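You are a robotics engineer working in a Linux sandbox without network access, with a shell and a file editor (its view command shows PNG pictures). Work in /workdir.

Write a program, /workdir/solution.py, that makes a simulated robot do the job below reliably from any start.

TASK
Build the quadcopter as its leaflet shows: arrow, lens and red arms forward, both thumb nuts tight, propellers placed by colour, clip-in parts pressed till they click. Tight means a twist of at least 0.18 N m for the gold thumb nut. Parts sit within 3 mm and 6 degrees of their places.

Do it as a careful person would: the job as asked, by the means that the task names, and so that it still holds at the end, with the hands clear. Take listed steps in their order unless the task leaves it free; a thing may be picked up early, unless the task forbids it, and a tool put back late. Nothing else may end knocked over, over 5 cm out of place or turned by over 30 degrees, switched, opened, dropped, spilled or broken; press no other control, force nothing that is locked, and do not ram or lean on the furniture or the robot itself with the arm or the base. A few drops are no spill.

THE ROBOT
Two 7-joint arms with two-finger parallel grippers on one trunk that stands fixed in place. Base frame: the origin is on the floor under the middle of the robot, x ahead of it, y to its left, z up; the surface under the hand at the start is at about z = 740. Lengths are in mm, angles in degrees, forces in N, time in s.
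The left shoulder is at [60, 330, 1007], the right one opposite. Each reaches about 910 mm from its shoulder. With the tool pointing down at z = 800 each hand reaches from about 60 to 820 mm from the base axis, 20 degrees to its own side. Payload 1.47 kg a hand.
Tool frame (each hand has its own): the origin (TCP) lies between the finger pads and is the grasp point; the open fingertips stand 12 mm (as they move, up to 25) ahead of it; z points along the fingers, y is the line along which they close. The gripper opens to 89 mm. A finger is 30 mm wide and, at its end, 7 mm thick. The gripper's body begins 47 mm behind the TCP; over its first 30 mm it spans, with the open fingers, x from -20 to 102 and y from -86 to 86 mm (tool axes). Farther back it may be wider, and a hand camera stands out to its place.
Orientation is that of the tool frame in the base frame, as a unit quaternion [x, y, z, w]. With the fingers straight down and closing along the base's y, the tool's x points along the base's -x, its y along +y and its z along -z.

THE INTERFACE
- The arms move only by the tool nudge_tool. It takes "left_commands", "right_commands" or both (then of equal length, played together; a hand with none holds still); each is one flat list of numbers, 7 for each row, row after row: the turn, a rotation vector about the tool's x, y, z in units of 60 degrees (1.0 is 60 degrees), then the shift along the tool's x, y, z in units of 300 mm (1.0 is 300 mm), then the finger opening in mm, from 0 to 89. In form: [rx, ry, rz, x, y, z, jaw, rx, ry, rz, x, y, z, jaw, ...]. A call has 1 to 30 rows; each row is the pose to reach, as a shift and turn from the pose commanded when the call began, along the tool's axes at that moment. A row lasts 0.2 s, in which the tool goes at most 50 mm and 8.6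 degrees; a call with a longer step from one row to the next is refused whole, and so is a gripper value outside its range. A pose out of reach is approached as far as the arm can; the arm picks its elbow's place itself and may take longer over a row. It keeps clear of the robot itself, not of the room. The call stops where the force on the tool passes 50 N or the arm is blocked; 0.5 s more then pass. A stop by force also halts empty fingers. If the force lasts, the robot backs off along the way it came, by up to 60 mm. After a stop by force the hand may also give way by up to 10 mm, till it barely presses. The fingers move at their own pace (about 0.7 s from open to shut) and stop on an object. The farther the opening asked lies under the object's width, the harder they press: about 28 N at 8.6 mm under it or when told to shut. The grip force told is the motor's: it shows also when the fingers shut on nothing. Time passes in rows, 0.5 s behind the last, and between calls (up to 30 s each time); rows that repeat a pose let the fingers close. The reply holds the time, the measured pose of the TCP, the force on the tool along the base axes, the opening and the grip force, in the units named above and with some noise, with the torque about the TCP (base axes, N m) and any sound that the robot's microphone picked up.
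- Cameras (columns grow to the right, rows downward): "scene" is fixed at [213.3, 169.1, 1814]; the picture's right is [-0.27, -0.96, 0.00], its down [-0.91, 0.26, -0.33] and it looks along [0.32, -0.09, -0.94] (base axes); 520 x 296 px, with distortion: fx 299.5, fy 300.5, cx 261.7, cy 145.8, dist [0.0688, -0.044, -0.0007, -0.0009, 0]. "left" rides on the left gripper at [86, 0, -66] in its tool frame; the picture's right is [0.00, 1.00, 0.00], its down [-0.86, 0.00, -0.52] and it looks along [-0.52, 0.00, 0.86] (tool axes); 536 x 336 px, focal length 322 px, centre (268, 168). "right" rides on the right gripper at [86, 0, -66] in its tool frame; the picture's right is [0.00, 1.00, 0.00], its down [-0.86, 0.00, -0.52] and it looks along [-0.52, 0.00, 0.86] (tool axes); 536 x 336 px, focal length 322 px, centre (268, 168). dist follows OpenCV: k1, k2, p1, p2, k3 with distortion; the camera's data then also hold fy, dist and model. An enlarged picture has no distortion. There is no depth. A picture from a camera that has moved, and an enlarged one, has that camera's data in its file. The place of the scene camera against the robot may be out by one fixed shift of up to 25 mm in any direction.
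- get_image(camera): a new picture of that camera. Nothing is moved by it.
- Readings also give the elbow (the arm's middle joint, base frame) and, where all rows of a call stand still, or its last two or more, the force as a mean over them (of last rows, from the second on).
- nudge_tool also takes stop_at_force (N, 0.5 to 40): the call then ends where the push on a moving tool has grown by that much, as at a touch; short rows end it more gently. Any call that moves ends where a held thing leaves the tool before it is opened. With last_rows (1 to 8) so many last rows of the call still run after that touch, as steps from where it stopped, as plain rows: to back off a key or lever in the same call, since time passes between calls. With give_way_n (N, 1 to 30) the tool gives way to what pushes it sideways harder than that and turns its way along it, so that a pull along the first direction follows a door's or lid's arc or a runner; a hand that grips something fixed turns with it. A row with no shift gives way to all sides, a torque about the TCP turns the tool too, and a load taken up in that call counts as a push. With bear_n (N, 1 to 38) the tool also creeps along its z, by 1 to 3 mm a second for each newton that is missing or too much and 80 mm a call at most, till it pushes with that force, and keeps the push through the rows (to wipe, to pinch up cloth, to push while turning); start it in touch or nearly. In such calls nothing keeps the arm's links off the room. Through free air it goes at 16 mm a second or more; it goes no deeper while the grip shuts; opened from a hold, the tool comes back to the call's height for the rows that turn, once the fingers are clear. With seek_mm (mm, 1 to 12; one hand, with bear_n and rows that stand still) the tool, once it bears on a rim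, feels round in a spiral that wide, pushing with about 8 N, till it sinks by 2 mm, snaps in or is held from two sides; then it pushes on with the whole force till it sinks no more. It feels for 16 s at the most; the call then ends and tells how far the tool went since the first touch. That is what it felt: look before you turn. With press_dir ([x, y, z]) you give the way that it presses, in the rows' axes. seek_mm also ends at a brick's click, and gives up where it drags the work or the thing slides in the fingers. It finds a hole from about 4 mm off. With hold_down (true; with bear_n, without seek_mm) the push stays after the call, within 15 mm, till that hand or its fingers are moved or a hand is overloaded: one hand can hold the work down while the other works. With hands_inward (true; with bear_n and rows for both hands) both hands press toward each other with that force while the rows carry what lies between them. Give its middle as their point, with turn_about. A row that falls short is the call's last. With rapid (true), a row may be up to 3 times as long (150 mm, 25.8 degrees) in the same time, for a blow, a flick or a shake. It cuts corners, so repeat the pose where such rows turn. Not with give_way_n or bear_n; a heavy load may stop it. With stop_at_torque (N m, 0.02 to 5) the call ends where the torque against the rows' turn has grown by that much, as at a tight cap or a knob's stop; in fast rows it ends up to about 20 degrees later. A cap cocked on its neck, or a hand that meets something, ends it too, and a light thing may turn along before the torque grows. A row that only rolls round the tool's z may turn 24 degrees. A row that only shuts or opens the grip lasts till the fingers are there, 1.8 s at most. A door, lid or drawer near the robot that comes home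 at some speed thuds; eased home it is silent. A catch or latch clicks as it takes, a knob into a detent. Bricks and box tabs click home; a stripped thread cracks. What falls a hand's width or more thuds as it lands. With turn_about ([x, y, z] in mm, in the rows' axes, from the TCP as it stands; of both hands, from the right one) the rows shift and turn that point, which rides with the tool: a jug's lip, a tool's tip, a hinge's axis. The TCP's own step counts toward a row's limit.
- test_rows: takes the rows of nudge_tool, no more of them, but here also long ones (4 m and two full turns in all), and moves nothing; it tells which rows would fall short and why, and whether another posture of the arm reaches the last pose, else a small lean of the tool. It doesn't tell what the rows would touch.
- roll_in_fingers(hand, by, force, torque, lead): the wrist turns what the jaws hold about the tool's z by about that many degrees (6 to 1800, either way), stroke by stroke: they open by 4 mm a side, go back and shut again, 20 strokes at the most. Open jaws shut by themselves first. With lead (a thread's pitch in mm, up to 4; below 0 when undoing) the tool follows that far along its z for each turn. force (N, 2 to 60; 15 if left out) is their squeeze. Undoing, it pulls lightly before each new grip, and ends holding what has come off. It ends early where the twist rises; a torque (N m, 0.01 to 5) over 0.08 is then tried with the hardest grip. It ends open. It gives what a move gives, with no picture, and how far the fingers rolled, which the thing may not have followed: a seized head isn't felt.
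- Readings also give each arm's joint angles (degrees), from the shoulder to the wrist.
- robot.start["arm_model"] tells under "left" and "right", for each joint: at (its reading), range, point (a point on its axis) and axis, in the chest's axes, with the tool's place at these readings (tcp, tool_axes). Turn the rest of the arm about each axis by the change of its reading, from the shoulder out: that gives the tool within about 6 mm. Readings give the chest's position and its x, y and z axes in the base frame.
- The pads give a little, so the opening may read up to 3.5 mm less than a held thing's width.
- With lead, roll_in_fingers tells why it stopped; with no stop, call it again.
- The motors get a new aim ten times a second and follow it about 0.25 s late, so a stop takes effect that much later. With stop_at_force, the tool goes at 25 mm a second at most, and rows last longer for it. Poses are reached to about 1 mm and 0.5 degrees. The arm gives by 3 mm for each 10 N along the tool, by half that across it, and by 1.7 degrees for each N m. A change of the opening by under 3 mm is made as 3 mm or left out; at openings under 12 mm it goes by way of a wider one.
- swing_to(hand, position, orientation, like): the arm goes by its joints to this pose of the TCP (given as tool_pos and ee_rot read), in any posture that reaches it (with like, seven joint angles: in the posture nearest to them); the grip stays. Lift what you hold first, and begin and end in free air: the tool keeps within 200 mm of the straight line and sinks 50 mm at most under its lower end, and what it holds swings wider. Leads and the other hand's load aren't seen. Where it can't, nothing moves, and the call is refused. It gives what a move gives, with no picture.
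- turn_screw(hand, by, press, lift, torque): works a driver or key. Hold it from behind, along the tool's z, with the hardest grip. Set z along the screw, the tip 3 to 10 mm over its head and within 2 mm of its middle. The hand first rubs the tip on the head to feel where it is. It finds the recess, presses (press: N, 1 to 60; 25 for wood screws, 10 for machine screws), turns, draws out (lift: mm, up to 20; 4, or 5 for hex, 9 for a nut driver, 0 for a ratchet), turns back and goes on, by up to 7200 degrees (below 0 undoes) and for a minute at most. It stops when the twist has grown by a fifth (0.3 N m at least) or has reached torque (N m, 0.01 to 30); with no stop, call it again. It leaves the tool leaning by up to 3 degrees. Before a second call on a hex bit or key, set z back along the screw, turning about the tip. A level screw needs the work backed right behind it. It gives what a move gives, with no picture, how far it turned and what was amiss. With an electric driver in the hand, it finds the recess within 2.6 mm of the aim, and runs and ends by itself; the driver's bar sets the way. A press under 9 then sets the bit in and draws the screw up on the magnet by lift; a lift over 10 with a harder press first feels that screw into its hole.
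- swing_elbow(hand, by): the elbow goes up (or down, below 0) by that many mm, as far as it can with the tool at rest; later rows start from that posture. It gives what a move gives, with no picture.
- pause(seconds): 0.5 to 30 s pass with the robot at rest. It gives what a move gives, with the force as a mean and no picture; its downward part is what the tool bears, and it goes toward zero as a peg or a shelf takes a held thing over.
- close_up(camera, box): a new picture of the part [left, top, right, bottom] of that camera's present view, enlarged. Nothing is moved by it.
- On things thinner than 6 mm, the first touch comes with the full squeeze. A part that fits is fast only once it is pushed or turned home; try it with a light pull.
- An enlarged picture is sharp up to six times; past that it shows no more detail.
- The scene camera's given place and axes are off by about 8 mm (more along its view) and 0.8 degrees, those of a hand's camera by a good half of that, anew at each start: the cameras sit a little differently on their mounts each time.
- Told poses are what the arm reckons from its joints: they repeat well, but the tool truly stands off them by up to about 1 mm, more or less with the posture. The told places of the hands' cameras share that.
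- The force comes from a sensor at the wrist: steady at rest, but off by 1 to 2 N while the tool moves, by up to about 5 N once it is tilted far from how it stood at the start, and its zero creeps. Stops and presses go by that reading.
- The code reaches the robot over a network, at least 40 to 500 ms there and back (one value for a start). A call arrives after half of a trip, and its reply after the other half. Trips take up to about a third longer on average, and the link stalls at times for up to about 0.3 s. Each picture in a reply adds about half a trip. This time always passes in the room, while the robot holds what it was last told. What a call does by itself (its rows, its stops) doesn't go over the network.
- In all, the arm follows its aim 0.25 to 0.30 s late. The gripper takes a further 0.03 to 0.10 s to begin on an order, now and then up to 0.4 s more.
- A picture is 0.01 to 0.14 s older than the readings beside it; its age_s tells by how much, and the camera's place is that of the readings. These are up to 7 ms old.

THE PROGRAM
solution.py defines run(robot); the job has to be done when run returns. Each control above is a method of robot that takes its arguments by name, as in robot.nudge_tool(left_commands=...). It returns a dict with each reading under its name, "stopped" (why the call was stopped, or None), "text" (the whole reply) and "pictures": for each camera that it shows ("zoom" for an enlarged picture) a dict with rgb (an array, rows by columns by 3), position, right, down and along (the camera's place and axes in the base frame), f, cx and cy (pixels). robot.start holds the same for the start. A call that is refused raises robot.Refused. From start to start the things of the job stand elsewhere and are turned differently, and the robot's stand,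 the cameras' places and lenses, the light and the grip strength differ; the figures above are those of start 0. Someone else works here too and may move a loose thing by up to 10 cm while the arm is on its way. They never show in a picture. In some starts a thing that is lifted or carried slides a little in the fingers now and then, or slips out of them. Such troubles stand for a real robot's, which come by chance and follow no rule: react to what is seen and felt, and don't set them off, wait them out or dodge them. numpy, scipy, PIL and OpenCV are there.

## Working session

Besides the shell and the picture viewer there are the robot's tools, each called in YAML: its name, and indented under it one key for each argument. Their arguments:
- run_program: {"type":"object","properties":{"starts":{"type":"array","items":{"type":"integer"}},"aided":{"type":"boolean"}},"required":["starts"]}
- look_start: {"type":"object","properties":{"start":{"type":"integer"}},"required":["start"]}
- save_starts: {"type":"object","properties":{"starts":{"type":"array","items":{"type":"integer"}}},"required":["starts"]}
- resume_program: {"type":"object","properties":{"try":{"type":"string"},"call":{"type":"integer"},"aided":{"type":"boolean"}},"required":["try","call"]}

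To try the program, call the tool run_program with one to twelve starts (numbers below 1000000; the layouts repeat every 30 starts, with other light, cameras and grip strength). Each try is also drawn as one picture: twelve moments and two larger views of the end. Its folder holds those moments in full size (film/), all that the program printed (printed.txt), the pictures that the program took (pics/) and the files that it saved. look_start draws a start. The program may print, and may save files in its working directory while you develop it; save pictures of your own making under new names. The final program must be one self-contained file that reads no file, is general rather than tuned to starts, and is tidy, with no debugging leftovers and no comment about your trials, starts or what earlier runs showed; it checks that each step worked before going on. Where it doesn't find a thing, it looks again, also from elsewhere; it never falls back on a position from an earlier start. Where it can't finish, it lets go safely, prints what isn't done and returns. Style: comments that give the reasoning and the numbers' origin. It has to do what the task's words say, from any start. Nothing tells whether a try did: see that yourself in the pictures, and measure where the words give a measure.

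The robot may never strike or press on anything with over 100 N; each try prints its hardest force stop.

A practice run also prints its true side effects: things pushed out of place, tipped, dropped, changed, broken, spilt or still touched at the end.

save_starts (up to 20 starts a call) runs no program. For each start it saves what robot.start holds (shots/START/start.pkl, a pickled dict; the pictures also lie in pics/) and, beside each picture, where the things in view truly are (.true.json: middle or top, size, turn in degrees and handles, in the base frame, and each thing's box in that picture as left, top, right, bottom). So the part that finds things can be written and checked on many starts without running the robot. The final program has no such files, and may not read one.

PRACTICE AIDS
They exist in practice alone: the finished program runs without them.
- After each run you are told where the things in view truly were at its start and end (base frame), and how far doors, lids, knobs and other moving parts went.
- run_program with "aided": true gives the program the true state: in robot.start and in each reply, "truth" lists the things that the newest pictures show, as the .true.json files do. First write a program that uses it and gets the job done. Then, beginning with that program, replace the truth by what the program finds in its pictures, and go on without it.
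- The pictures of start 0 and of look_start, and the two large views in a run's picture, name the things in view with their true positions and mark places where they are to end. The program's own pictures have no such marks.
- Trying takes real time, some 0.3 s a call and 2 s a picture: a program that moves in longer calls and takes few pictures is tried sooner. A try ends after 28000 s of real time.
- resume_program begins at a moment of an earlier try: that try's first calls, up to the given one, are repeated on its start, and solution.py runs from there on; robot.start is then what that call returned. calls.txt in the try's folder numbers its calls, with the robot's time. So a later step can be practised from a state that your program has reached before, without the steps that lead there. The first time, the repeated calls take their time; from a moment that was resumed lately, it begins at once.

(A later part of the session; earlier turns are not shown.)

run_program:
  starts: [166,168,155,164,175,178,157,179]

```text
start 166: the program ran to its end; ended at 1232 s after 609 calls; force stops 0; side effects: none; picture: runs/026_start166/film.png
truly, at the start (base frame, mm): quadcopter hub plate middle [576.0, -2.0, 764.0], turned -7.0 degrees; red motor arm middle [347.0, 196.0, 775.0], turned -164.0 degrees; red motor arm middle [547.0, 249.0, 779.0], turned 84.0 degrees; white motor arm middle [491.0, 255.0, 779.0], turned 84.0 degrees; white motor arm middle [603.0, 243.0, 779.0], turned 84.0 degrees; top plate middle [745.0, 288.0, 759.0], turned -166.0 degrees; orange push-on propeller middle [426.0, -278.0, 747.0], turned 25.0 degrees; green push-on propeller middle [607.0, -325.0, 761.0], turned 0.0 degrees; orange push-on propeller middle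 [657.0, -198.0, 747.0], turned 76.0 degrees; green push-on propeller middle [557.0, -325.0, 761.0], turned 0.0 degrees; flight controller middle [785.0, -322.0, 756.0], turned 5.0 degrees; gold thumb nut middle [727.0, -277.0, 759.0], turned 174.0 degrees; gold thumb nut middle [712.0, -385.0, 759.0], turned 90.0 degrees; clip-in battery middle [928.0, -336.0, 753.0], turned -16.0 degrees; nose camera middle [854.0, -323.0, 755.0], turned -147.0 degrees; gps mast middle [728.0, -463.0, 754.0], turned -113.0 degrees
truly, at the end (base frame, mm): quadcopter hub plate middle [416.0, -18.0, 764.0], turned 0.0 degrees; red motor arm middle [486.0, 48.0, 771.0], turned 44.0 degrees; red motor arm middle [348.0, 50.0, 771.0], turned 134.0 degrees; white motor arm middle [346.0, -89.0, 771.0], turned -136.0 degrees; white motor arm middle [485.0, -91.0, 771.0], turned -46.0 degrees; top plate middle [416.0, -21.0, 780.0], turned 180.0 degrees; orange push-on propeller middle [309.0, -126.0, 799.0], turned 44.0 degrees; green push-on propeller middle [312.0, 87.0, 799.0], turned -45.0 degrees; orange push-on propeller middle [523.0, 84.0, 799.0], turned 44.0 degrees; green push-on propeller middle [521.0, -128.0, 799.0], turned -47.0 degrees; flight controller middle [416.0, -21.0, 759.0], turned -1.0 degrees; gold thumb nut middle [416.0, -77.0, 787.0], turned -141.0 degrees; gold thumb nut middle [417.0, 35.0, 787.0], turned 101.0 degrees; clip-in battery middle [416.0, -21.0, 789.0], turned 180.0 degrees; nose camera middle [417.0, 74.0, 766.0], turned 0.0 degrees; gps mast middle [416.0, -108.0, 794.0], turned 20.0 degrees
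796 Trouble: the fingers didn't close on the battery as they should.
1232 The quadcopter is built.

start 168: the program ran to its end; ended at 429 s after 251 calls; force stops 0; side effects: none; picture: runs/026_start168/film.png
truly, at the start (base frame, mm): quadcopter hub plate middle [485.0, 4.0, 764.0], turned 64.0 degrees; red motor arm middle [428.0, 200.0, 766.0], turned -103.0 degrees; red motor arm middle [676.0, 294.0, 779.0], turned 90.0 degrees; white motor arm middle [558.0, 306.0, 779.0], turned 120.0 degrees; white motor arm middle [732.0, 294.0, 779.0], turned 90.0 degrees; top plate middle [888.0, 351.0, 757.0], turned -10.0 degrees; orange push-on propeller middle [427.0, -285.0, 748.0], turned -71.0 degrees; green push-on propeller middle [581.0, -325.0, 757.0], turned -166.0 degrees; orange push-on propeller middle [657.0, -325.0, 761.0], turned 0.0 degrees; green push-on propeller middle [502.0, -216.0, 747.0], turned -86.0 degrees; flight controller middle [637.0, -467.0, 748.0], turned -144.0 degrees; gold thumb nut middle [726.0, -291.0, 759.0], turned -132.0 degrees; gold thumb nut middle [729.0, -373.0, 759.0], turned 174.0 degrees; clip-in battery middle [724.0, -516.0, 753.0], turned 170.0 degrees; nose camera middle [863.0, -281.0, 755.0], turned 79.0 degrees; gps mast middle [886.0, -381.0, 762.0], turned -121.0 degrees
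truly, at the end (base frame, mm): quadcopter hub plate middle [420.0, -35.0, 764.0], turned 15.0 degrees; red motor arm middle [428.0, 200.0, 766.0], turned -103.0 degrees; red motor arm middle [676.0, 294.0, 779.0], turned 90.0 degrees; white motor arm middle [558.0, 306.0, 779.0], turned 120.0 degrees; white motor arm middle [732.0, 294.0, 779.0], turned 90.0 degrees; top plate middle [888.0, 351.0, 757.0], turned -10.0 degrees; orange push-on propeller middle [427.0, -285.0, 748.0], turned -71.0 degrees; green push-on propeller middle [581.0, -325.0, 757.0], turned -166.0 degrees; orange push-on propeller middle [657.0, -325.0, 761.0], turned 0.0 degrees; green push-on propeller middle [502.0, -216.0, 747.0], turned -86.0 degrees; flight controller middle [660.0, -434.0, 756.0], turned -8.0 degrees; gold thumb nut middle [726.0, -291.0, 759.0], turned -132.0 degrees; gold thumb nut middle [729.0, -373.0, 759.0], turned 174.0 degrees; clip-in battery middle [724.0, -516.0, 753.0], turned 170.0 degrees; nose camera middle [863.0, -281.0, 755.0], turned 79.0 degrees; gps mast middle [886.0, -381.0, 762.0], turned -121.0 degrees
132 Trouble: the right arm was stopped on its way.
135 Trouble: the flight controller slipped out of the fingers.
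207 Trouble: no flight controller is in sight.
282 Trouble: no flight controller is in sight.
352 Trouble: no flight controller is in sight.
424 Trouble: no flight controller is in sight.
429 Not done: flight controller, front right arm, front left arm, rear left arm, rear right arm, top plate, front thumb nut, rear thumb nut, battery, GPS mast, nose camera, front right propeller, rear left propeller, front left propeller, rear right propeller.

start 155: the program ran to its end; ended at 1305 s after 644 calls; force stops 0; side effects: none; picture: runs/026_start155/film.png
truly, at the start (base frame, mm): quadcopter hub plate middle [559.0, 141.0, 764.0], turned 1.0 degrees; red motor arm middle [352.0, 244.0, 766.0], turned 105.0 degrees; red motor arm middle [671.0, 425.0, 779.0], turned 81.0 degrees; white motor arm middle [615.0, 434.0, 779.0], turned 81.0 degrees; white motor arm middle [709.0, 349.0, 776.0], turned -97.0 degrees; top plate middle [893.0, 432.0, 757.0], turned -53.0 degrees; orange push-on propeller middle [423.0, -123.0, 747.0], turned -24.0 degrees; green push-on propeller middle [623.0, -255.0, 761.0], turned -8.0 degrees; orange push-on propeller middle [673.0, -262.0, 761.0], turned -8.0 degrees; green push-on propeller middle [561.0, -96.0, 747.0], turned -101.0 degrees; flight controller middle [723.0, 3.0, 748.0], turned 180.0 degrees; gold thumb nut middle [728.0, -234.0, 759.0], turned 175.0 degrees; gold thumb nut middle [719.0, -329.0, 759.0], turned 82.0 degrees; clip-in battery middle [713.0, -111.0, 753.0], turned 89.0 degrees; nose camera middle [702.0, 183.0, 755.0], turned 82.0 degrees; gps mast middle [569.0, -229.0, 770.0], turned 154.0 degrees
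truly, at the end (base frame, mm): quadcopter hub plate middle [357.0, -55.0, 764.0], turned -1.0 degrees; red motor arm middle [427.0, 10.0, 771.0], turned 44.0 degrees; red motor arm middle [288.0, 12.0, 771.0], turned 134.0 degrees; white motor arm middle [287.0, -126.0, 771.0], turned -136.0 degrees; white motor arm middle [425.0, -128.0, 771.0], turned -45.0 degrees; top plate middle [356.0, -57.0, 780.0], turned 179.0 degrees; orange push-on propeller middle [464.0, 46.0, 799.0], turned -136.0 degrees; green push-on propeller middle [462.0, -164.0, 799.0], turned -45.0 degrees; orange push-on propeller middle [249.0, -163.0, 799.0], turned 44.0 degrees; green push-on propeller middle [252.0, 49.0, 799.0], turned -45.0 degrees; gold thumb nut middle [356.0, -114.0, 787.0], turned -147.0 degrees; gold thumb nut middle [357.0, -2.0, 787.0], turned 109.0 degrees; clip-in battery middle [356.0, -57.0, 789.0], turned 179.0 degrees; nose camera middle [358.0, 37.0, 766.0], turned -1.0 degrees; gps mast middle [355.0, -145.0, 794.0], turned 86.0 degrees; ball bearing middle [527.0, 670.0, 761.0], turned 90.0 degrees
275 Trouble: the white arm no longer lies as it did.
1305 The quadcopter is built.

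start 164: the program ran to its end; ended at 503 s after 293 calls; force stops 0; side effects: none; picture: runs/026_start164/film.png
truly, at the start (base frame, mm): quadcopter hub plate middle [674.0, 154.0, 764.0], turned 26.0 degrees; red motor arm middle [418.0, 243.0, 766.0], turned -147.0 degrees; red motor arm middle [684.0, 405.0, 779.0], turned 86.0 degrees; white motor arm middle [628.0, 409.0, 779.0], turned 86.0 degrees; white motor arm middle [740.0, 401.0, 779.0], turned 86.0 degrees; top plate middle [873.0, 413.0, 762.0], turned 35.0 degrees; orange push-on propeller middle [518.0, -201.0, 761.0], turned 1.0 degrees; green push-on propeller middle [618.0, -199.0, 761.0], turned 1.0 degrees; orange push-on propeller middle [668.0, -198.0, 761.0], turned 1.0 degrees; green push-on propeller middle [568.0, -200.0, 761.0], turned 1.0 degrees; flight controller middle [771.0, -376.0, 748.0], turned -176.0 degrees; gold thumb nut middle [742.0, -145.0, 759.0], turned -142.0 degrees; gold thumb nut middle [807.0, -278.0, 759.0], turned -179.0 degrees; clip-in battery middle [528.0, -25.0, 753.0], turned 90.0 degrees; nose camera middle [655.0, -43.0, 755.0], turned 63.0 degrees; gps mast middle [702.0, -407.0, 762.0], turned 89.0 degrees
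truly, at the end (base frame, mm): quadcopter hub plate middle [382.0, 23.0, 764.0], turned -16.0 degrees; red motor arm middle [446.0, 100.0, 754.0], turned 118.0 degrees; red motor arm middle [469.0, 70.0, 777.0], turned 30.0 degrees; white motor arm middle [628.0, 409.0, 779.0], turned 86.0 degrees; white motor arm middle [740.0, 401.0, 779.0], turned 86.0 degrees; top plate middle [873.0, 413.0, 762.0], turned 35.0 degrees; orange push-on propeller middle [518.0, -201.0, 761.0], turned 1.0 degrees; green push-on propeller middle [618.0, -199.0, 761.0], turned 1.0 degrees; orange push-on propeller middle [668.0, -198.0, 761.0], turned 1.0 degrees; green push-on propeller middle [568.0, -200.0, 761.0], turned 1.0 degrees; flight controller middle [382.0, 21.0, 759.0], turned -16.0 degrees; gold thumb nut middle [742.0, -145.0, 759.0], turned -142.0 degrees; gold thumb nut middle [807.0, -278.0, 759.0], turned -179.0 degrees; clip-in battery middle [528.0, -25.0, 753.0], turned 90.0 degrees; nose camera middle [655.0, -43.0, 755.0], turned 63.0 degrees; gps mast middle [702.0, -407.0, 762.0], turned 89.0 degrees
184 Trouble: the left arm was stopped on its way.
186 Trouble: the red arm slipped out of the fingers.
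275 Trouble: the front right arm isn't on its seat.
358 Trouble: the front right arm isn't on its seat.
429 Trouble: the front right arm isn't on its seat.
498 Trouble: the front right arm isn't on its seat.
503 Not done: front right arm, front left arm, rear left arm, rear right arm, top plate, front thumb nut, rear thumb nut, battery, GPS mast, nose camera, front right propeller, rear left propeller, front left propeller, rear right propeller.

start 175: the program ran to its end; ended at 1330 s after 621 calls; force stops 0; side effects: none; picture: runs/026_start175/film.png
truly, at the start (base frame, mm): quadcopter hub plate middle [489.0, -97.0, 764.0], turned -91.0 degrees; red motor arm middle [490.0, 274.0, 771.0], turned -20.0 degrees; red motor arm middle [651.0, 248.0, 779.0], turned 85.0 degrees; white motor arm middle [595.0, 253.0, 779.0], turned 85.0 degrees; white motor arm middle [707.0, 243.0, 779.0], turned 85.0 degrees; top plate middle [863.0, 300.0, 756.0], turned 63.0 degrees; orange push-on propeller middle [450.0, -438.0, 749.0], turned -87.0 degrees; green push-on propeller middle [623.0, -385.0, 755.0], turned -177.0 degrees; orange push-on propeller middle [657.0, -375.0, 761.0], turned 0.0 degrees; green push-on propeller middle [557.0, -375.0, 761.0], turned 0.0 degrees; flight controller middle [706.0, -129.0, 748.0], turned 34.0 degrees; gold thumb nut middle [702.0, -411.0, 759.0], turned -5.0 degrees; gold thumb nut middle [657.0, -539.0, 751.0], turned 141.0 degrees; clip-in battery middle [675.0, -30.0, 753.0], turned 152.0 degrees; nose camera middle [877.0, -336.0, 755.0], turned -150.0 degrees; gps mast middle [878.0, -513.0, 762.0], turned 34.0 degrees
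truly, at the end (base frame, mm): quadcopter hub plate middle [417.0, 2.0, 764.0], turned 1.0 degrees; red motor arm middle [485.0, 70.0, 771.0], turned 46.0 degrees; red motor arm middle [346.0, 68.0, 771.0], turned 136.0 degrees; white motor arm middle [349.0, -70.0, 771.0], turned -134.0 degrees; white motor arm middle [487.0, -68.0, 771.0], turned -45.0 degrees; top plate middle [417.0, 0.0, 780.0], turned 1.0 degrees; orange push-on propeller middle [521.0, 108.0, 799.0], turned 46.0 degrees; green push-on propeller middle [524.0, -105.0, 799.0], turned -45.0 degrees; orange push-on propeller middle [313.0, -107.0, 799.0], turned 45.0 degrees; green push-on propeller middle [308.0, 104.0, 799.0], turned 137.0 degrees; flight controller middle [417.0, 0.0, 759.0], turned 1.0 degrees; gold thumb nut middle [418.0, -56.0, 787.0], turned -27.0 degrees; gold thumb nut middle [416.0, 56.0, 787.0], turned 158.0 degrees; clip-in battery middle [417.0, -1.0, 790.0], turned -178.0 degrees; nose camera middle [415.0, 95.0, 766.0], turned 1.0 degrees; gps mast middle [419.0, -87.0, 794.0], turned 35.0 degrees
1330 The quadcopter is built.

start 178: the program ran to its end; ended at 1159 s after 586 calls; force stops 0; side effects: none; picture: runs/026_start178/film.png
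truly, at the start (base frame, mm): quadcopter hub plate middle [484.0, -53.0, 764.0], turned 108.0 degrees; red motor arm middle [540.0, 233.0, 772.0], turned 21.0 degrees; red motor arm middle [671.0, 265.0, 779.0], turned 95.0 degrees; white motor arm middle [583.0, 76.0, 766.0], turned 10.0 degrees; white motor arm middle [727.0, 269.0, 779.0], turned 95.0 degrees; top plate middle [887.0, 286.0, 757.0], turned 119.0 degrees; orange push-on propeller middle [548.0, -358.0, 755.0], turned 158.0 degrees; green push-on propeller middle [607.0, -375.0, 761.0], turned 0.0 degrees; orange push-on propeller middle [657.0, -375.0, 761.0], turned 0.0 degrees; green push-on propeller middle [574.0, -223.0, 747.0], turned -99.0 degrees; flight controller middle [609.0, -563.0, 748.0], turned -170.0 degrees; gold thumb nut middle [712.0, -218.0, 751.0], turned -127.0 degrees; gold thumb nut middle [712.0, -435.0, 759.0], turned 90.0 degrees; clip-in battery middle [682.0, -80.0, 753.0], turned -49.0 degrees; nose camera middle [835.0, -415.0, 755.0], turned -85.0 degrees; gps mast middle [783.0, -550.0, 762.0], turned 94.0 degrees
truly, at the end (base frame, mm): quadcopter hub plate middle [380.0, -3.0, 764.0], turned -164.0 degrees; red motor arm middle [465.0, -48.0, 771.0], turned -28.0 degrees; red motor arm middle [332.0, -87.0, 771.0], turned -119.0 degrees; white motor arm middle [427.0, 84.0, 771.0], turned 60.0 degrees; white motor arm middle [294.0, 47.0, 771.0], turned 150.0 degrees; top plate middle [379.0, 0.0, 780.0], turned 16.0 degrees; orange push-on propeller middle [452.0, 130.0, 799.0], turned -120.0 degrees; green push-on propeller middle [249.0, 72.0, 799.0], turned 152.0 degrees; orange push-on propeller middle [307.0, -133.0, 799.0], turned 61.0 degrees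; green push-on propeller middle [511.0, -73.0, 799.0], turned -29.0 degrees; gold thumb nut middle [395.0, -55.0, 787.0], turned -111.0 degrees; gold thumb nut middle [364.0, 53.0, 787.0], turned 110.0 degrees; clip-in battery middle [379.0, 0.0, 789.0], turned 16.0 degrees; nose camera middle [406.0, -92.0, 766.0], turned -164.0 degrees; gps mast middle [355.0, 83.0, 794.0], turned -77.0 degrees; ball bearing middle [527.0, 520.0, 761.0], turned 90.0 degrees
117 Trouble: the fingers didn't close on the flight controller as they should.
1159 The quadcopter is built.

start 157: the program ran to its end; ended at 452 s after 249 calls; force stops 0; side effects: none; picture: runs/026_start157/film.png
truly, at the start (base frame, mm): quadcopter hub plate middle [537.0, -11.0, 764.0], turned 88.0 degrees; red motor arm middle [458.0, 187.0, 766.0], turned -105.0 degrees; red motor arm middle [682.0, 338.0, 779.0], turned 93.0 degrees; white motor arm middle [626.0, 335.0, 779.0], turned 93.0 degrees; white motor arm middle [738.0, 341.0, 779.0], turned 93.0 degrees; top plate middle [904.0, 347.0, 757.0], turned -73.0 degrees; orange push-on propeller middle [460.0, -167.0, 749.0], turned 87.0 degrees; green push-on propeller middle [607.0, -275.0, 761.0], turned 0.0 degrees; orange push-on propeller middle [657.0, -275.0, 761.0], turned 0.0 degrees; green push-on propeller middle [578.0, -139.0, 747.0], turned 83.0 degrees; flight controller middle [894.0, -315.0, 748.0], turned 97.0 degrees; gold thumb nut middle [712.0, -277.0, 759.0], turned 90.0 degrees; gold thumb nut middle [712.0, -335.0, 759.0], turned 90.0 degrees; clip-in battery middle [717.0, -189.0, 761.0], turned 63.0 degrees; nose camera middle [745.0, 52.0, 755.0], turned -108.0 degrees; gps mast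 middle [787.0, -436.0, 762.0], turned -1.0 degrees
truly, at the end (base frame, mm): quadcopter hub plate middle [311.0, -204.0, 764.0], turned -150.0 degrees; red motor arm middle [373.0, 299.0, 766.0], turned 180.0 degrees; red motor arm middle [682.0, 338.0, 779.0], turned 93.0 degrees; white motor arm middle [626.0, 335.0, 779.0], turned 93.0 degrees; white motor arm middle [738.0, 341.0, 779.0], turned 93.0 degrees; top plate middle [904.0, 347.0, 757.0], turned -73.0 degrees; orange push-on propeller middle [460.0, -180.0, 748.0], turned -99.0 degrees; green push-on propeller middle [607.0, -275.0, 761.0], turned 0.0 degrees; orange push-on propeller middle [657.0, -275.0, 761.0], turned 0.0 degrees; green push-on propeller middle [578.0, -139.0, 747.0], turned 83.0 degrees; flight controller middle [310.0, -202.0, 759.0], turned -150.0 degrees; gold thumb nut middle [712.0, -277.0, 759.0], turned 90.0 degrees; gold thumb nut middle [712.0, -335.0, 759.0], turned 90.0 degrees; clip-in battery middle [717.0, -189.0, 761.0], turned 63.0 degrees; nose camera middle [745.0, 52.0, 755.0], turned -108.0 degrees; gps mast middle [787.0, -436.0, 762.0], turned -1.0 degrees
219 Trouble: the quadcopter isn't where it was.
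227 Trouble: something lies where the flight controller was to be put down.
273 Trouble: the flight controller no longer lies as it did.
376 Trouble: the fingers didn't close on the flight controller as they should.
431 Trouble: the quadcopter isn't where it was.
438 Trouble: something lies where the flight controller was to be put down.
452 Not done: flight controller, front right arm, front left arm, rear left arm, rear right arm, top plate, front thumb nut, rear thumb nut, battery, GPS mast, nose camera, front right propeller, rear left propeller, front left propeller, rear right propeller.

start 179: the program ran to its end; ended at 1332 s after 712 calls; force stops 0; side effects: none; picture: runs/026_start179/film.png
truly, at the start (base frame, mm): quadcopter hub plate middle [601.0, 60.0, 764.0], turned 170.0 degrees; red motor arm middle [369.0, 268.0, 766.0], turned 61.0 degrees; red motor arm middle [654.0, 287.0, 779.0], turned 92.0 degrees; white motor arm middle [598.0, 285.0, 779.0], turned 92.0 degrees; white motor arm middle [710.0, 290.0, 779.0], turned 92.0 degrees; top plate middle [832.0, 355.0, 759.0], turned -114.0 degrees; orange push-on propeller middle [507.0, -325.0, 761.0], turned 0.0 degrees; green push-on propeller middle [596.0, -183.0, 750.0], turned -180.0 degrees; orange push-on propeller middle [657.0, -325.0, 761.0], turned 0.0 degrees; green push-on propeller middle [557.0, -325.0, 761.0], turned 0.0 degrees; flight controller middle [818.0, -273.0, 754.0], turned -7.0 degrees; gold thumb nut middle [744.0, -329.0, 759.0], turned 136.0 degrees; gold thumb nut middle [712.0, -385.0, 759.0], turned 90.0 degrees; clip-in battery middle [527.0, -162.0, 753.0], turned 14.0 degrees; nose camera middle [664.0, -99.0, 755.0],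 turned -44.0 degrees; gps mast middle [844.0, -472.0, 762.0], turned 57.0 degrees
truly, at the end (base frame, mm): quadcopter hub plate middle [396.0, 36.0, 764.0], turned -177.0 degrees; red motor arm middle [331.0, -35.0, 771.0], turned -132.0 degrees; red motor arm middle [468.0, -27.0, 771.0], turned -42.0 degrees; white motor arm middle [461.0, 112.0, 771.0], turned 48.0 degrees; white motor arm middle [324.0, 105.0, 771.0], turned 137.0 degrees; top plate middle [395.0, 38.0, 780.0], turned -177.0 degrees; orange push-on propeller middle [296.0, -73.0, 799.0], turned 48.0 degrees; green push-on propeller middle [286.0, 140.0, 799.0], turned -44.0 degrees; orange push-on propeller middle [496.0, 151.0, 799.0], turned 48.0 degrees; green push-on propeller middle [507.0, -62.0, 799.0], turned -43.0 degrees; flight controller middle [396.0, 39.0, 759.0], turned -177.0 degrees; gold thumb nut middle [393.0, 95.0, 787.0], turned 119.0 degrees; gold thumb nut middle [398.0, -17.0, 787.0], turned 97.0 degrees; clip-in battery middle [395.0, 38.0, 789.0], turned 3.0 degrees; nose camera middle [401.0, -56.0, 766.0], turned -177.0 degrees; gps mast middle [391.0, 126.0, 794.0], turned 2.0 degrees
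1332 The quadcopter is built.
```

```bash
cd /workdir && wc -l src/*.py && cat tools/lg.sh && ls runs | tail -20
```

```text
   189 src/a_geometry.py
   211 src/b_parts.py
   364 src/c_vision.py
   229 src/d_motion.py
   224 src/e_bench.py
   369 src/f_plans.py
   306 src/g_handling.py
   446 src/h_job.py
  2338 total
#!/bin/bash
# lg.sh RUN_START from to [width]: log lines between two robot times
d=$(ls -d /workdir/runs/${1/_/_start}); awk -v a=$2 -v b=$3 '$1+0>=a && $1+0<=b' $d/log.txt | sed 's/  */ /g; s/\[ /[/g; s/ \]/]/g' | cut -c1-${4:-200}
021_start140
021_start141
022_start142
022_start143
022_start144
022_start146
022_start147
022_start148
022_start149
023_start125
024_start102
025_start102
026_start155
026_start157
026_start164
026_start166
026_start168
026_start175
026_start178
026_start179
```

```bash
cd /workdir && cat src/h_job.py
```

```text
# ---------------------------------------------------------------------------
# The job
# ---------------------------------------------------------------------------
class Step:
    """One part to mount.

    seat: its pose in the hub's frame. entry: how far over the seat it first meets what guides it.
    clips: whether it clicks. lean: how far the tool may lean meanwhile.
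    """

    def __init__(self, name, kind, seat, entry, clips, lean=25):
        self.name, self.kind, self.entry, self.clips, self.lean = name, kind, entry, clips, lean
        # Push fits take up to 30 N. The other parts slide on, and a nut takes its thread, at 5 N or so.
        self.push = 35 if clips else 9
        self.bases = ARMS if kind in PROPELLERS else [PLATE] if kind is BATTERY else [HUB]  # what it goes on
        # Heights are known to within 2 mm, so a part that gets this low is surely in its guide.
        self.rim = max(entry - 3, 4)
        turns = kind.folds or 24
        self.seats = [seat @ turn(Z, 360 * k / turns) for k in range(turns)]


CORNERS = {"front right": 45, "front left": 135, "rear left": 225, "rear right": 315}
# In the leaflet's order. The propellers lie across their arms, where the fingers have most room.
STEPS = (
    [Step("flight controller", CONTROLLER, shift(z=12), 5.3, True)]
    + [Step(corner + " arm", RED_ARM if "front" in corner else WHITE_ARM, turn(Z, angle) @ shift(100), 17, False)
       for corner, angle in CORNERS.items()]
    + [Step("top plate", PLATE, shift(z=34), 14.5, False)]
    + [Step(end + " thumb nut", NUT, shift(0, y, 37), 11.5, False) for end, y in (("front", 56), ("rear", -56))]
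    + [Step("battery", BATTERY, shift(z=37), 11, True), Step("GPS mast", MAST, shift(0, -87, 12), 21, True, 70),
       Step("nose camera", CAMERA, shift(0, 90, 12), 9.5, True)]
    + [Step(corner + " propeller", kind, turn(Z, CORNERS[corner]) @ shift(150, 0, 52.4) @ turn(Z, 90), 9.6, True)
       for corner, kind in (("front right", ORANGE), ("rear left", ORANGE), ("front left", GREEN), ("rear right", GREEN))])

THREAD, LEAD = 4.8, 0.8  # a nut takes its thread this far over its seat, and goes down this much a turn
# N m. The task asks for 0.18, and the wrist's reading is good to about 0.02.
TIGHT, TIGHT_ENOUGH = 0.28, 0.21
TRIES = 6
# Where a part is tried when it stands on the rim of its seat, in mm toward the camera and
# sideways. A seat catches a part from about 1.2 mm off, and depth is what a picture tells worst.
GROPES = [(0, 0), (1.5, 0), (-1.5, 0), (0, 1.5), (0, -1.5), (3, 0), (-3, 0), (1.5, 1.5), (-1.5, -1.5), (1.5, -1.5), (-1.5, 1.5)]
# Spots over which six pictures, each about 720 by 450 mm, cover the bench; and others between them.
FIRST_LOOKS = [(420, 350), (740, 380), (720, 40), (480, -20), (420, -350), (740, -380)]
SECOND_LOOKS = [(x, y) for y, xs in ((450, (380, 600, 800)), (170, (760, 560, 340)),
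                                     (-170, (340, 560, 760)), (-480, (800, 600, 380))) for x in xs]


class Builder(Worker):
    # -- getting ready --

    def get_to_know(self):
        """Surveys the bench and calibrates both cameras on the hub plate."""
        bench, self.bench.things = self.bench, []
        by_hand = self.overview(FIRST_LOOKS)
        for hand, pictures in by_hand.items():
            hand.grey = bench_grey(pictures)
            for picture in pictures:
                picture.balance(hand.grey)
        pictures = sum(by_hand.values(), [])
        bench.find_leaflets(pictures)
        bench.take_stock(pictures, [HUB], together=False)
        if not bench.all_of(HUB):
            bench.take_stock(sum(self.overview(SECOND_LOOKS, 330).values(), []), [HUB], together=False)
        if not bench.all_of(HUB):
            raise Trouble("the hub plate is nowhere to be seen")
        levels = []
        for hand in (self.rig.right, self.rig.left):
            views = self.views(hand, bench.hub, [(330, -110, 22), (210, -50, 30), (230, 10, 12), (420, 60, 15), (220, 120, 30)])
            hand.correction, T, count = calibrate(views, HUB, bench.hub.T)
            if count < 3:
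                raise Trouble("the hub plate didn't show clearly enough")
            bench.move_hub(T)
            levels.append(T[2, 3])
            for picture in by_hand[hand]:
                picture.camera = picture.told @ hand.correction
        bench.level = np.mean(levels)
        bench.find_leaflets(pictures)
        bench.take_stock(pictures, BOARDS + PARTS)
        if bench.missing():
            bench.take_stock(sum(self.overview(SECOND_LOOKS, 330).values(), []), BOARDS + PARTS)
        self.ready = True

    def look_again(self):
        """A new survey. Where something is missing then, it is sought on the quadcopter, and from nearer and other places."""
        bench = self.bench
        for spots, distance in ((FIRST_LOOKS, 430), (SECOND_LOOKS, 330)):
            pictures = sum(self.overview(spots, distance).values(), [])
            bench.refresh(pictures)
            bench.take_stock(pictures, PARTS)
            if bench.missing() and spots is FIRST_LOOKS:
                wishes = [(330, 0, 0), (300, -60, 25), (300, 60, 25)]
                pictures = self.views(self.nearest_hand(bench.hub.middle), bench.hub, wishes, 130)
                bench.fit_core(pictures, 3)
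                bench.take_stock(pictures, PARTS, perched=True)
            if not bench.missing():
                return

    def clear(self, site, *but):
        """Moves the loose parts, but for these kinds, out of the way of a quadcopter built there."""
        self.bench.kept_free = [(step.kind.shape, site @ step.seats[0]) for step in STEPS] + [(HUB.shape, site)]
        for thing in self.planner.in_the_way(site):
            if thing.kind not in but:
                self.move_aside(thing)

    def move_aside(self, thing):
        """Lays a loose part on a free spot; tells whether it could be taken."""
        pictures = self.locate(thing, self.nearest_hand(thing.middle))
        pick = self.planner.relay(thing, thing.kind.rests)
        if pick:
            self.take(pick, pictures)
            self.lay_aside(pick.hand)
        return bool(pick)

    def settle_hub(self):
        """Draws the hub plate to where both hands reach all of the finished quadcopter."""
        planner, hub = self.planner, self.bench.hub
        site = planner.site()
        if site is None:
            return
        self.clear(site)
        for pick in itertools.islice(planner.picks(hub, self.rig.hands), 40):
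            goals = sorted((site, site @ turn(Z, 180)), key=lambda T: abs(pick.hand.roll(T @ pick.grasp.T)))
            goals = [T for T in goals if planner.can_set(pick.hand, T @ pick.grasp.T, pick.grasp.pinch.width, hub)]
            if goals:
                self.take(pick, [])
                self.put_down(pick.hand, goals[0])
                return self.find_hub(self.views(pick.hand, hub, [(260, 0, 18)]), 4)
        raise Trouble("the hub plate can't be taken")

    def find_hub(self, pictures, mm=2.0):
        if not self.bench.fit_core(pictures, mm):
            raise Trouble("the quadcopter isn't where it was")

    # -- one part --

    def fetch(self, step):
        """Ends with a part in a hand, held so that it can go to its seat; returns that hand."""
        bench, planner, kind = self.bench, self.planner, step.kind
        for _ in range(5):
            if not bench.loose(kind):
                raise Trouble(f"no {kind.name} is in sight")
            plans = {thing: planner.direct(thing, step, self.rig.hands) for thing in bench.loose(kind)}
            thing = min(plans, key=lambda thing: (plans[thing].cost if plans[thing] else 50) - 100 * thing.seen)
            pictures = self.locate(thing, plans[thing].hand if plans[thing] else self.nearest_hand(thing.middle))
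            direct = planner.direct(thing, step, self.rig.hands)
            relay = None if direct and direct.cost < 5 else planner.relay(thing, kind.rests[:1])
            if relay and direct and (thing.laid or relay.cost > direct.cost - 1):
                relay = None
            pick = relay or direct or planner.handover(thing, step)
            if pick is None:
                pick = relay = planner.relay(thing, kind.rests)
            if pick is None:
                if not any(self.move_aside(other) for other in bench.neighbours(thing)):
                    raise Trouble(f"the fingers can't get at the {kind.name}")
                continue
            self.take(pick, pictures)
            hand = pick.hand if pick in (relay, direct) else self.hand_over(pick.hand, step)
            if pick is not relay and self.seat_of(hand, step) is not None:
                return hand
            self.lay_aside(hand, step)
            thing.laid = True
        raise Trouble(f"no good hold was found on the {kind.name}")

    def seat_of(self, hand, step):
        """The seat to which the held part can go as it is held, or None."""
        tool, pinch = inv(hand.load.T), hand.load.pinch
        if not pinch.firm or lean_of(tool) > step.lean + 12:
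            return None
        # Should the fingertips land on the seat's rim just before the part is home, a fingertip does the rest.
        return self.planner.seat_for(hand, shift(z=2.5) @ tool, pinch.width, step.seats, spare=-1.5)

    def aim(self, hand, step, seat):
        """Looks at the held part and its seat in one picture, so that the camera's errors cancel."""
        bench, load = self.bench, hand.load
        over = bench.hub.T @ seat @ inv(load.T)
        # Right over its motor, a propeller and the fingers would hide the shaft.
        aside = min((28, -28), key=lambda mm: abs(hand.arm.span(over @ shift(y=mm)) - 480)) * (step.kind in PROPELLERS)
        hover = pose(over[:3, 1] * aside + Z * max(step.entry + 14, 45 - seat[2, 3])) @ over
        if gap(hand.tool, hover)[0] < 60:
            hand.follow([shift(z=max(0, hover[2, 3] - hand.tool[2, 3])) @ hand.tool, hover], mm=15)
        else:
            self.travel(hand, hover)
        picture = hand.picture()
        if not self.check_load(hand, picture) or self.seat_of(hand, step) is None:
            raise Trouble(f"the {step.kind.name} has shifted in the fingers")
        picture.hands.append((step.kind.shape, picture.tool @ load.T))
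        hand.tool = picture.tool
        base = self.find_base(step, picture)
        return base.T @ inv(base.home) @ seat

    def find_base(self, step, picture):
        """Measures the part on which a step's seat is."""
        bench = self.bench
        base = min((thing for thing in bench.built() if thing.kind in step.bases), key=lambda thing: gap(thing.seat, step.seats[0])[0])
        found = bench.fit_core([picture], 2) and base.kind not in ARMS
        if not bench.fit_mounted(base, [picture]) and not found:
            raise Trouble("the quadcopter isn't where it was")
        return base

    def push(self, hand, home, force, rim=np.inf):
        """Lowers the tool from free air and presses, till a click, that force or 5 mm under the height home.

        More than rim over home it presses lightly only. Returns how far over home it got.
        """
        zero, clicks, guarded, trace = hand.force, self.rig.clicks, False, []
        for _ in range(40):
            load, height = hand.force - zero, hand.tool[2, 3] - home
            trace.append('%.1f:%.0f' % (height, load[2]))
            if self.rig.clicks > clicks or height < -4.5 or load[2] > (min(force, 11) if height > rim else force):
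                break
            # After a touch the hand gives way till it barely presses, so a plain step has to follow.
            guarded = not guarded and load[2] < 1.2 and height > 1
            if guarded:
                hand.follow([shift(z=-height - 3) @ hand.tool], mm=3, stop_at_force=3)
            else:
                # The arm gives 0.15 mm to a newton from the side; most of that is given up at each step.
                hand.nudge([shift(*0.1 * load[:2], -1.5) @ hand.tool] * 2)
        log('PUSH', *trace, 'CLICK' * (self.rig.clicks - clicks), load)
        # The spring is taken out of the arm, all but 4 N, or it would plunge when the fingers open.
        hand.nudge([shift(*0.1 * load[:2], 0.28 * max(0, load[2] - 4)) @ hand.tool] * 2)
        return height

    def insert(self, hand, step):
        """Takes the held part to its seat and presses it on."""
        load, clicks = hand.load, self.rig.clicks
        seat = self.seat_of(hand, step)
        for ahead, aside in GROPES:
            place = self.aim(hand, step, seat)
            goal = place @ inv(load.T)
            goal = pose(carry(turn(Z, yaw_of(goal)), (ahead, aside, 0))) @ goal
            hand.follow([shift(z=step.entry + 12) @ goal, shift(z=step.entry + 5) @ goal], mm=8, stop_at_force=5)
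            if gap(hand.tool, shift(z=step.entry + 5) @ goal)[0] > 3:
                raise Trouble(f"something is in the way of the {step.name}")
            height = self.push(hand, goal[2, 3], step.push, step.rim)
            self.mind_load(hand)
            if height < step.rim:
                break
        else:
            raise Trouble(f"the {step.name} didn't go onto its seat")
        thing = load.thing
        thing.T, thing.step, thing.home, thing.seat = place, step, seat, inv(self.bench.hub.T) @ place
        self.bench.things.append(thing)
        self.let_go(hand, load.pinch.width)
        thing.fast = self.rig.clicks > clicks if step.clips else abs(height) < 2.5 and step.kind is not NUT
        self.rise(hand)
        return thing

    def verify(self, thing):
        """Makes sure by sight that a part stands over its seat."""
        hand, bench = min(self.rig.hands, key=lambda hand: hand.parked), self.bench
        # A nut waits on its thread, and a part that hasn't clicked may stand anywhere in its guide.
        heights = [THREAD] if thing.kind is NUT and not thing.rolled else np.arange(0, 1 if thing.fast else thing.step.rim, 3.0)
        # A glance from where the hand is will do if the part was felt to go on; else it takes two views.
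        for glance in (True, False) if (thing.fast or thing.kind is NUT) and not hand.parked else (False,):
            pictures = [self.picture_of(hand, None)] if glance else self.views(hand, thing, [(230, -45, 25), (230, 45, 35)], 90)
            if bench.fit_core(pictures, 2):
                for picture in pictures:
                    picture.blockers = bench.hiders(thing)
                fit = max((fit_pose(thing.kind.shape, shift(z=up) @ thing.T, pictures, stiffness(2, 1.5, thing.anchor), (3, 2, 1, 0.7))
                           for up in heights), key=lambda fit: fit.merit)
                off = inv(thing.T) @ fit.T
                miss = carry(off, thing.anchor) - thing.anchor
                if fit.share > 0.4 and norm(miss[:2]) < 2.5 and miss[2] < heights[-1] + 3.5 and angle_between(off[:3, 2], Z) < 6:
                    return
        self.find_hub(pictures)
        thing.T = fit.T
        self.unseat(thing)

    def unseat(self, thing):
        """A part that isn't on its seat counts as loose again, and will be picked up anew."""
        name, thing.step, thing.seat, thing.fast = thing.step.name, None, None, False
        raise Trouble(f"the {name} isn't on its seat")

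    def press_on(self, thing, force):
        """Presses on a mounted part with shut fingers; returns how far over its seat it stands."""
        plan = self.planner.fingertip(thing)
        if plan is None:
            raise Trouble(f"no fingertip gets at the {thing.step.name}")
        (hand, T), was = plan, thing.T
        hand.jaw = 0.0
        self.travel(hand, shift(z=45) @ T)
        base = self.find_base(thing.step, self.picture_of(hand, None))
        T = base.T @ inv(base.home) @ thing.home @ inv(was) @ T
        self.slide(hand, shift(z=35) @ T)
        height = self.push(hand, T[2, 3], force, thing.step.rim + 2)
        self.rise(hand)
        return height

    def tighten(self, nut):
        """One hand holds the hub, or it would turn along; the other runs the nut down."""
        turner, over, pick = self.planner.on_nut(nut)
        turner.jaw = NUT.shape.high[0] * 2 + 12
        self.travel(turner, shift(z=35) @ over)
        self.grip(pick, [], alone=False)
        left = max(0, THREAD - nut.rolled / 360 * LEAD)
        picture = self.picture_of(turner, carry(nut.T, NUT.shape.points), nut)
        fit = fit_pose(NUT.shape, shift(z=left) @ nut.T, [picture], stiffness(0.5, (1.5, 1.5, 0.3)), (3, 2, 1, 0.7))
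        if fit.share < 0.35:
            raise Trouble("the thumb nut isn't on its stud")
        over = shift(*(fit.T - nut.T)[:2, 3]) @ over
        self.slide(turner, shift(z=left) @ over, slow=True)
        twists = []
        for _ in range(6):
            # The fingers follow the nut down, but no farther than its seat.
            lead = LEAD * np.clip((turner.tool[2, 3] - over[2, 3]) / 2, 0.05, 1)
            reply = self.rig.call("roll_in_fingers", hand=turner.name, by=1800, force=15, torque=TIGHT, lead=float(lead))
            nut.rolled += abs(reply.get("fingers rolled", 0))
            log('ROLL', rel(over, turner.tool), reply[turner.name + '_torque'], reply['stopped'], pick.hand.force, nut.rolled)
            # Weak fingers slip short of the twist asked for; the reply then tells how much they gave.
            told = re.search(r"about ([\d.]+) N m", reply["stopped"] or "")
            if reply["stopped"]:
                twists.append(TIGHT if "torque asked" in reply["stopped"] else float(told[1]) if told else 0.0)
                if twists[-1] in (0, TIGHT) or len(twists) > 2:
                    break
        self.let_go(turner, 28)
        self.let_go(pick.hand, pick.grasp.pinch.width)
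        self.rise(turner)
        self.park(pick.hand)
        if max(twists, default=0) < TIGHT_ENOUGH:
            raise Trouble("the thumb nut didn't come tight")
        # A twist that rises after far too few turns may be a jam.
        if nut.rolled < 0.6 * 360 * THREAD / LEAD and self.press_on(nut, 4) > 2.5:
            raise Trouble("the thumb nut is stuck over its seat")
        nut.fast = True

    def mount(self, step):
        thing = self.bench.mounted(step)
        if thing is None:
            self.clear(self.bench.hub.T, step.kind)
            thing = self.insert(self.fetch(step), step)
        if not (step.clips and thing.fast):
            self.verify(thing)
        if step.kind is NUT:
            self.tighten(thing)
        elif not thing.fast:
            clicks = self.rig.clicks
            height = self.press_on(thing, step.push)
            thing.fast = self.rig.clicks > clicks if step.clips else abs(height) < 2.5
            if not thing.fast:
                self.unseat(thing)

    def inspect(self):
        """Every clip that was heard to take has to hold still."""
        clipped = [thing for thing in self.bench.built() if thing.step and thing.step.clips]
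        for thing in reversed(clipped):
            if self.rig.clicks < len(clipped) and thing.kind is not CONTROLLER:
                self.verify(thing)
                self.press_on(thing, thing.step.push)

    def turn_back(self, arm):
        """Turns a mounted arm to the middle of its play. The plate may clamp it, so the hub is held."""
        bench = self.bench
        pick, hold = self.planner.on_beam(arm)
        if pick is None:
            return
        hand = pick.hand
        hand.jaw = pick.grasp.opening(pick.spare)
        self.travel(hand, arm.T @ pick.T @ shift(z=-APPROACH))
        if hold:
            self.grip(hold, [], alone=False)
        self.grip(pick, [], alone=False)
        # Both of the robot's arms give, so the angle is measured anew after each turn.
        for _ in range(4):
            arm.T = hand.tool @ hand.load.T
            angle = heading((inv(arm.T) @ bench.hub.T @ arm.home)[:3, 0])
            log('ANGLE', angle, hand.force)
            if not 0.5 < abs(angle) < 6:
                break
            hand.follow([turned_about(hand.tool, carry(arm.T, ROOT), turn(Z, angle))], mm=1.5, stop_at_force=12)
            if not bench.fit_core([self.picture_of(hand, None)], 2, least=40):
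                break
        arm.T, arm.seat = bench.hub.T @ arm.home, arm.home
        self.empty_hands()
        self.park(self.rig.other(hand))

    def straighten(self):
        """The arms have play on their pins, and turning the nuts works them askew."""
        bench = self.bench
        for _ in range(3):
            pictures = self.views(self.nearest_hand(bench.hub.middle), bench.hub, [(340, -90, 10), (340, 90, 10)], 110)
            self.find_hub(pictures)
            arms = [arm for arm in bench.built() if arm.kind in ARMS and bench.fit_mounted(arm, pictures)]
            # Of the 3 mm that a propeller may be off, 0.8 mm is kept for the error of this measurement.
            askew = [arm for arm in arms if abs(carry(inv(arm.home) @ arm.seat, MOTOR)[1]) > 2.2]
            log('ARMS', [np.round(carry(inv(arm.home) @ arm.seat, MOTOR) - MOTOR, 1) for arm in arms])
            if not askew:
                return
            for arm in askew:
                self.turn_back(arm)

    # -- when something goes wrong --

    def empty_hands(self):
        for hand in self.rig.hands:
            load = hand.load
            if load and load.thing in self.bench.things:
                self.let_go(hand, load.pinch.width)
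        for hand in self.rig.hands:
            self.rise(hand)
        for hand in self.rig.hands:
            if hand.load:
                self.lay_aside(hand)

    def persist(self, action, *arguments):
        """Tries an action again and again, each time with empty hands and after a fresh look."""
        for self.attempt in range(TRIES):
            try:
                if self.attempt:
                    self.empty_hands()
                    if self.ready:
                        self.look_again()
                action(*arguments)
                return True
            except Exception as trouble:  # also a refused call, or a fit that has nothing to go by
                print(f"Trouble: {trouble}.")
        return False

    def undone(self):
        return [step for step in STEPS if not getattr(self.bench.mounted(step), "fast", False)]

    def build(self):
        going = self.persist(self.get_to_know) and self.persist(self.settle_hub)
        return self.go_on(going)

    def go_on(self, going=True):
        # The last check may find a part gone from its seat; there is a second round for that.
        for first in (True, False):
            going = going and all(self.persist(self.mount, step) for step in self.undone())
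            if going and first:
                self.persist(self.straighten)
            going = going and self.persist(self.inspect)
        self.ready = False
        self.persist(self.stand_back)
        return self.undone()

    def stand_back(self):
        self.empty_hands()
        for hand in self.rig.hands:
            self.park(hand)


def run(robot):
    undone = Builder(robot).build()
    print("Not done: " + ", ".join(step.name for step in undone) + "." if undone else "The quadcopter is built.")
```

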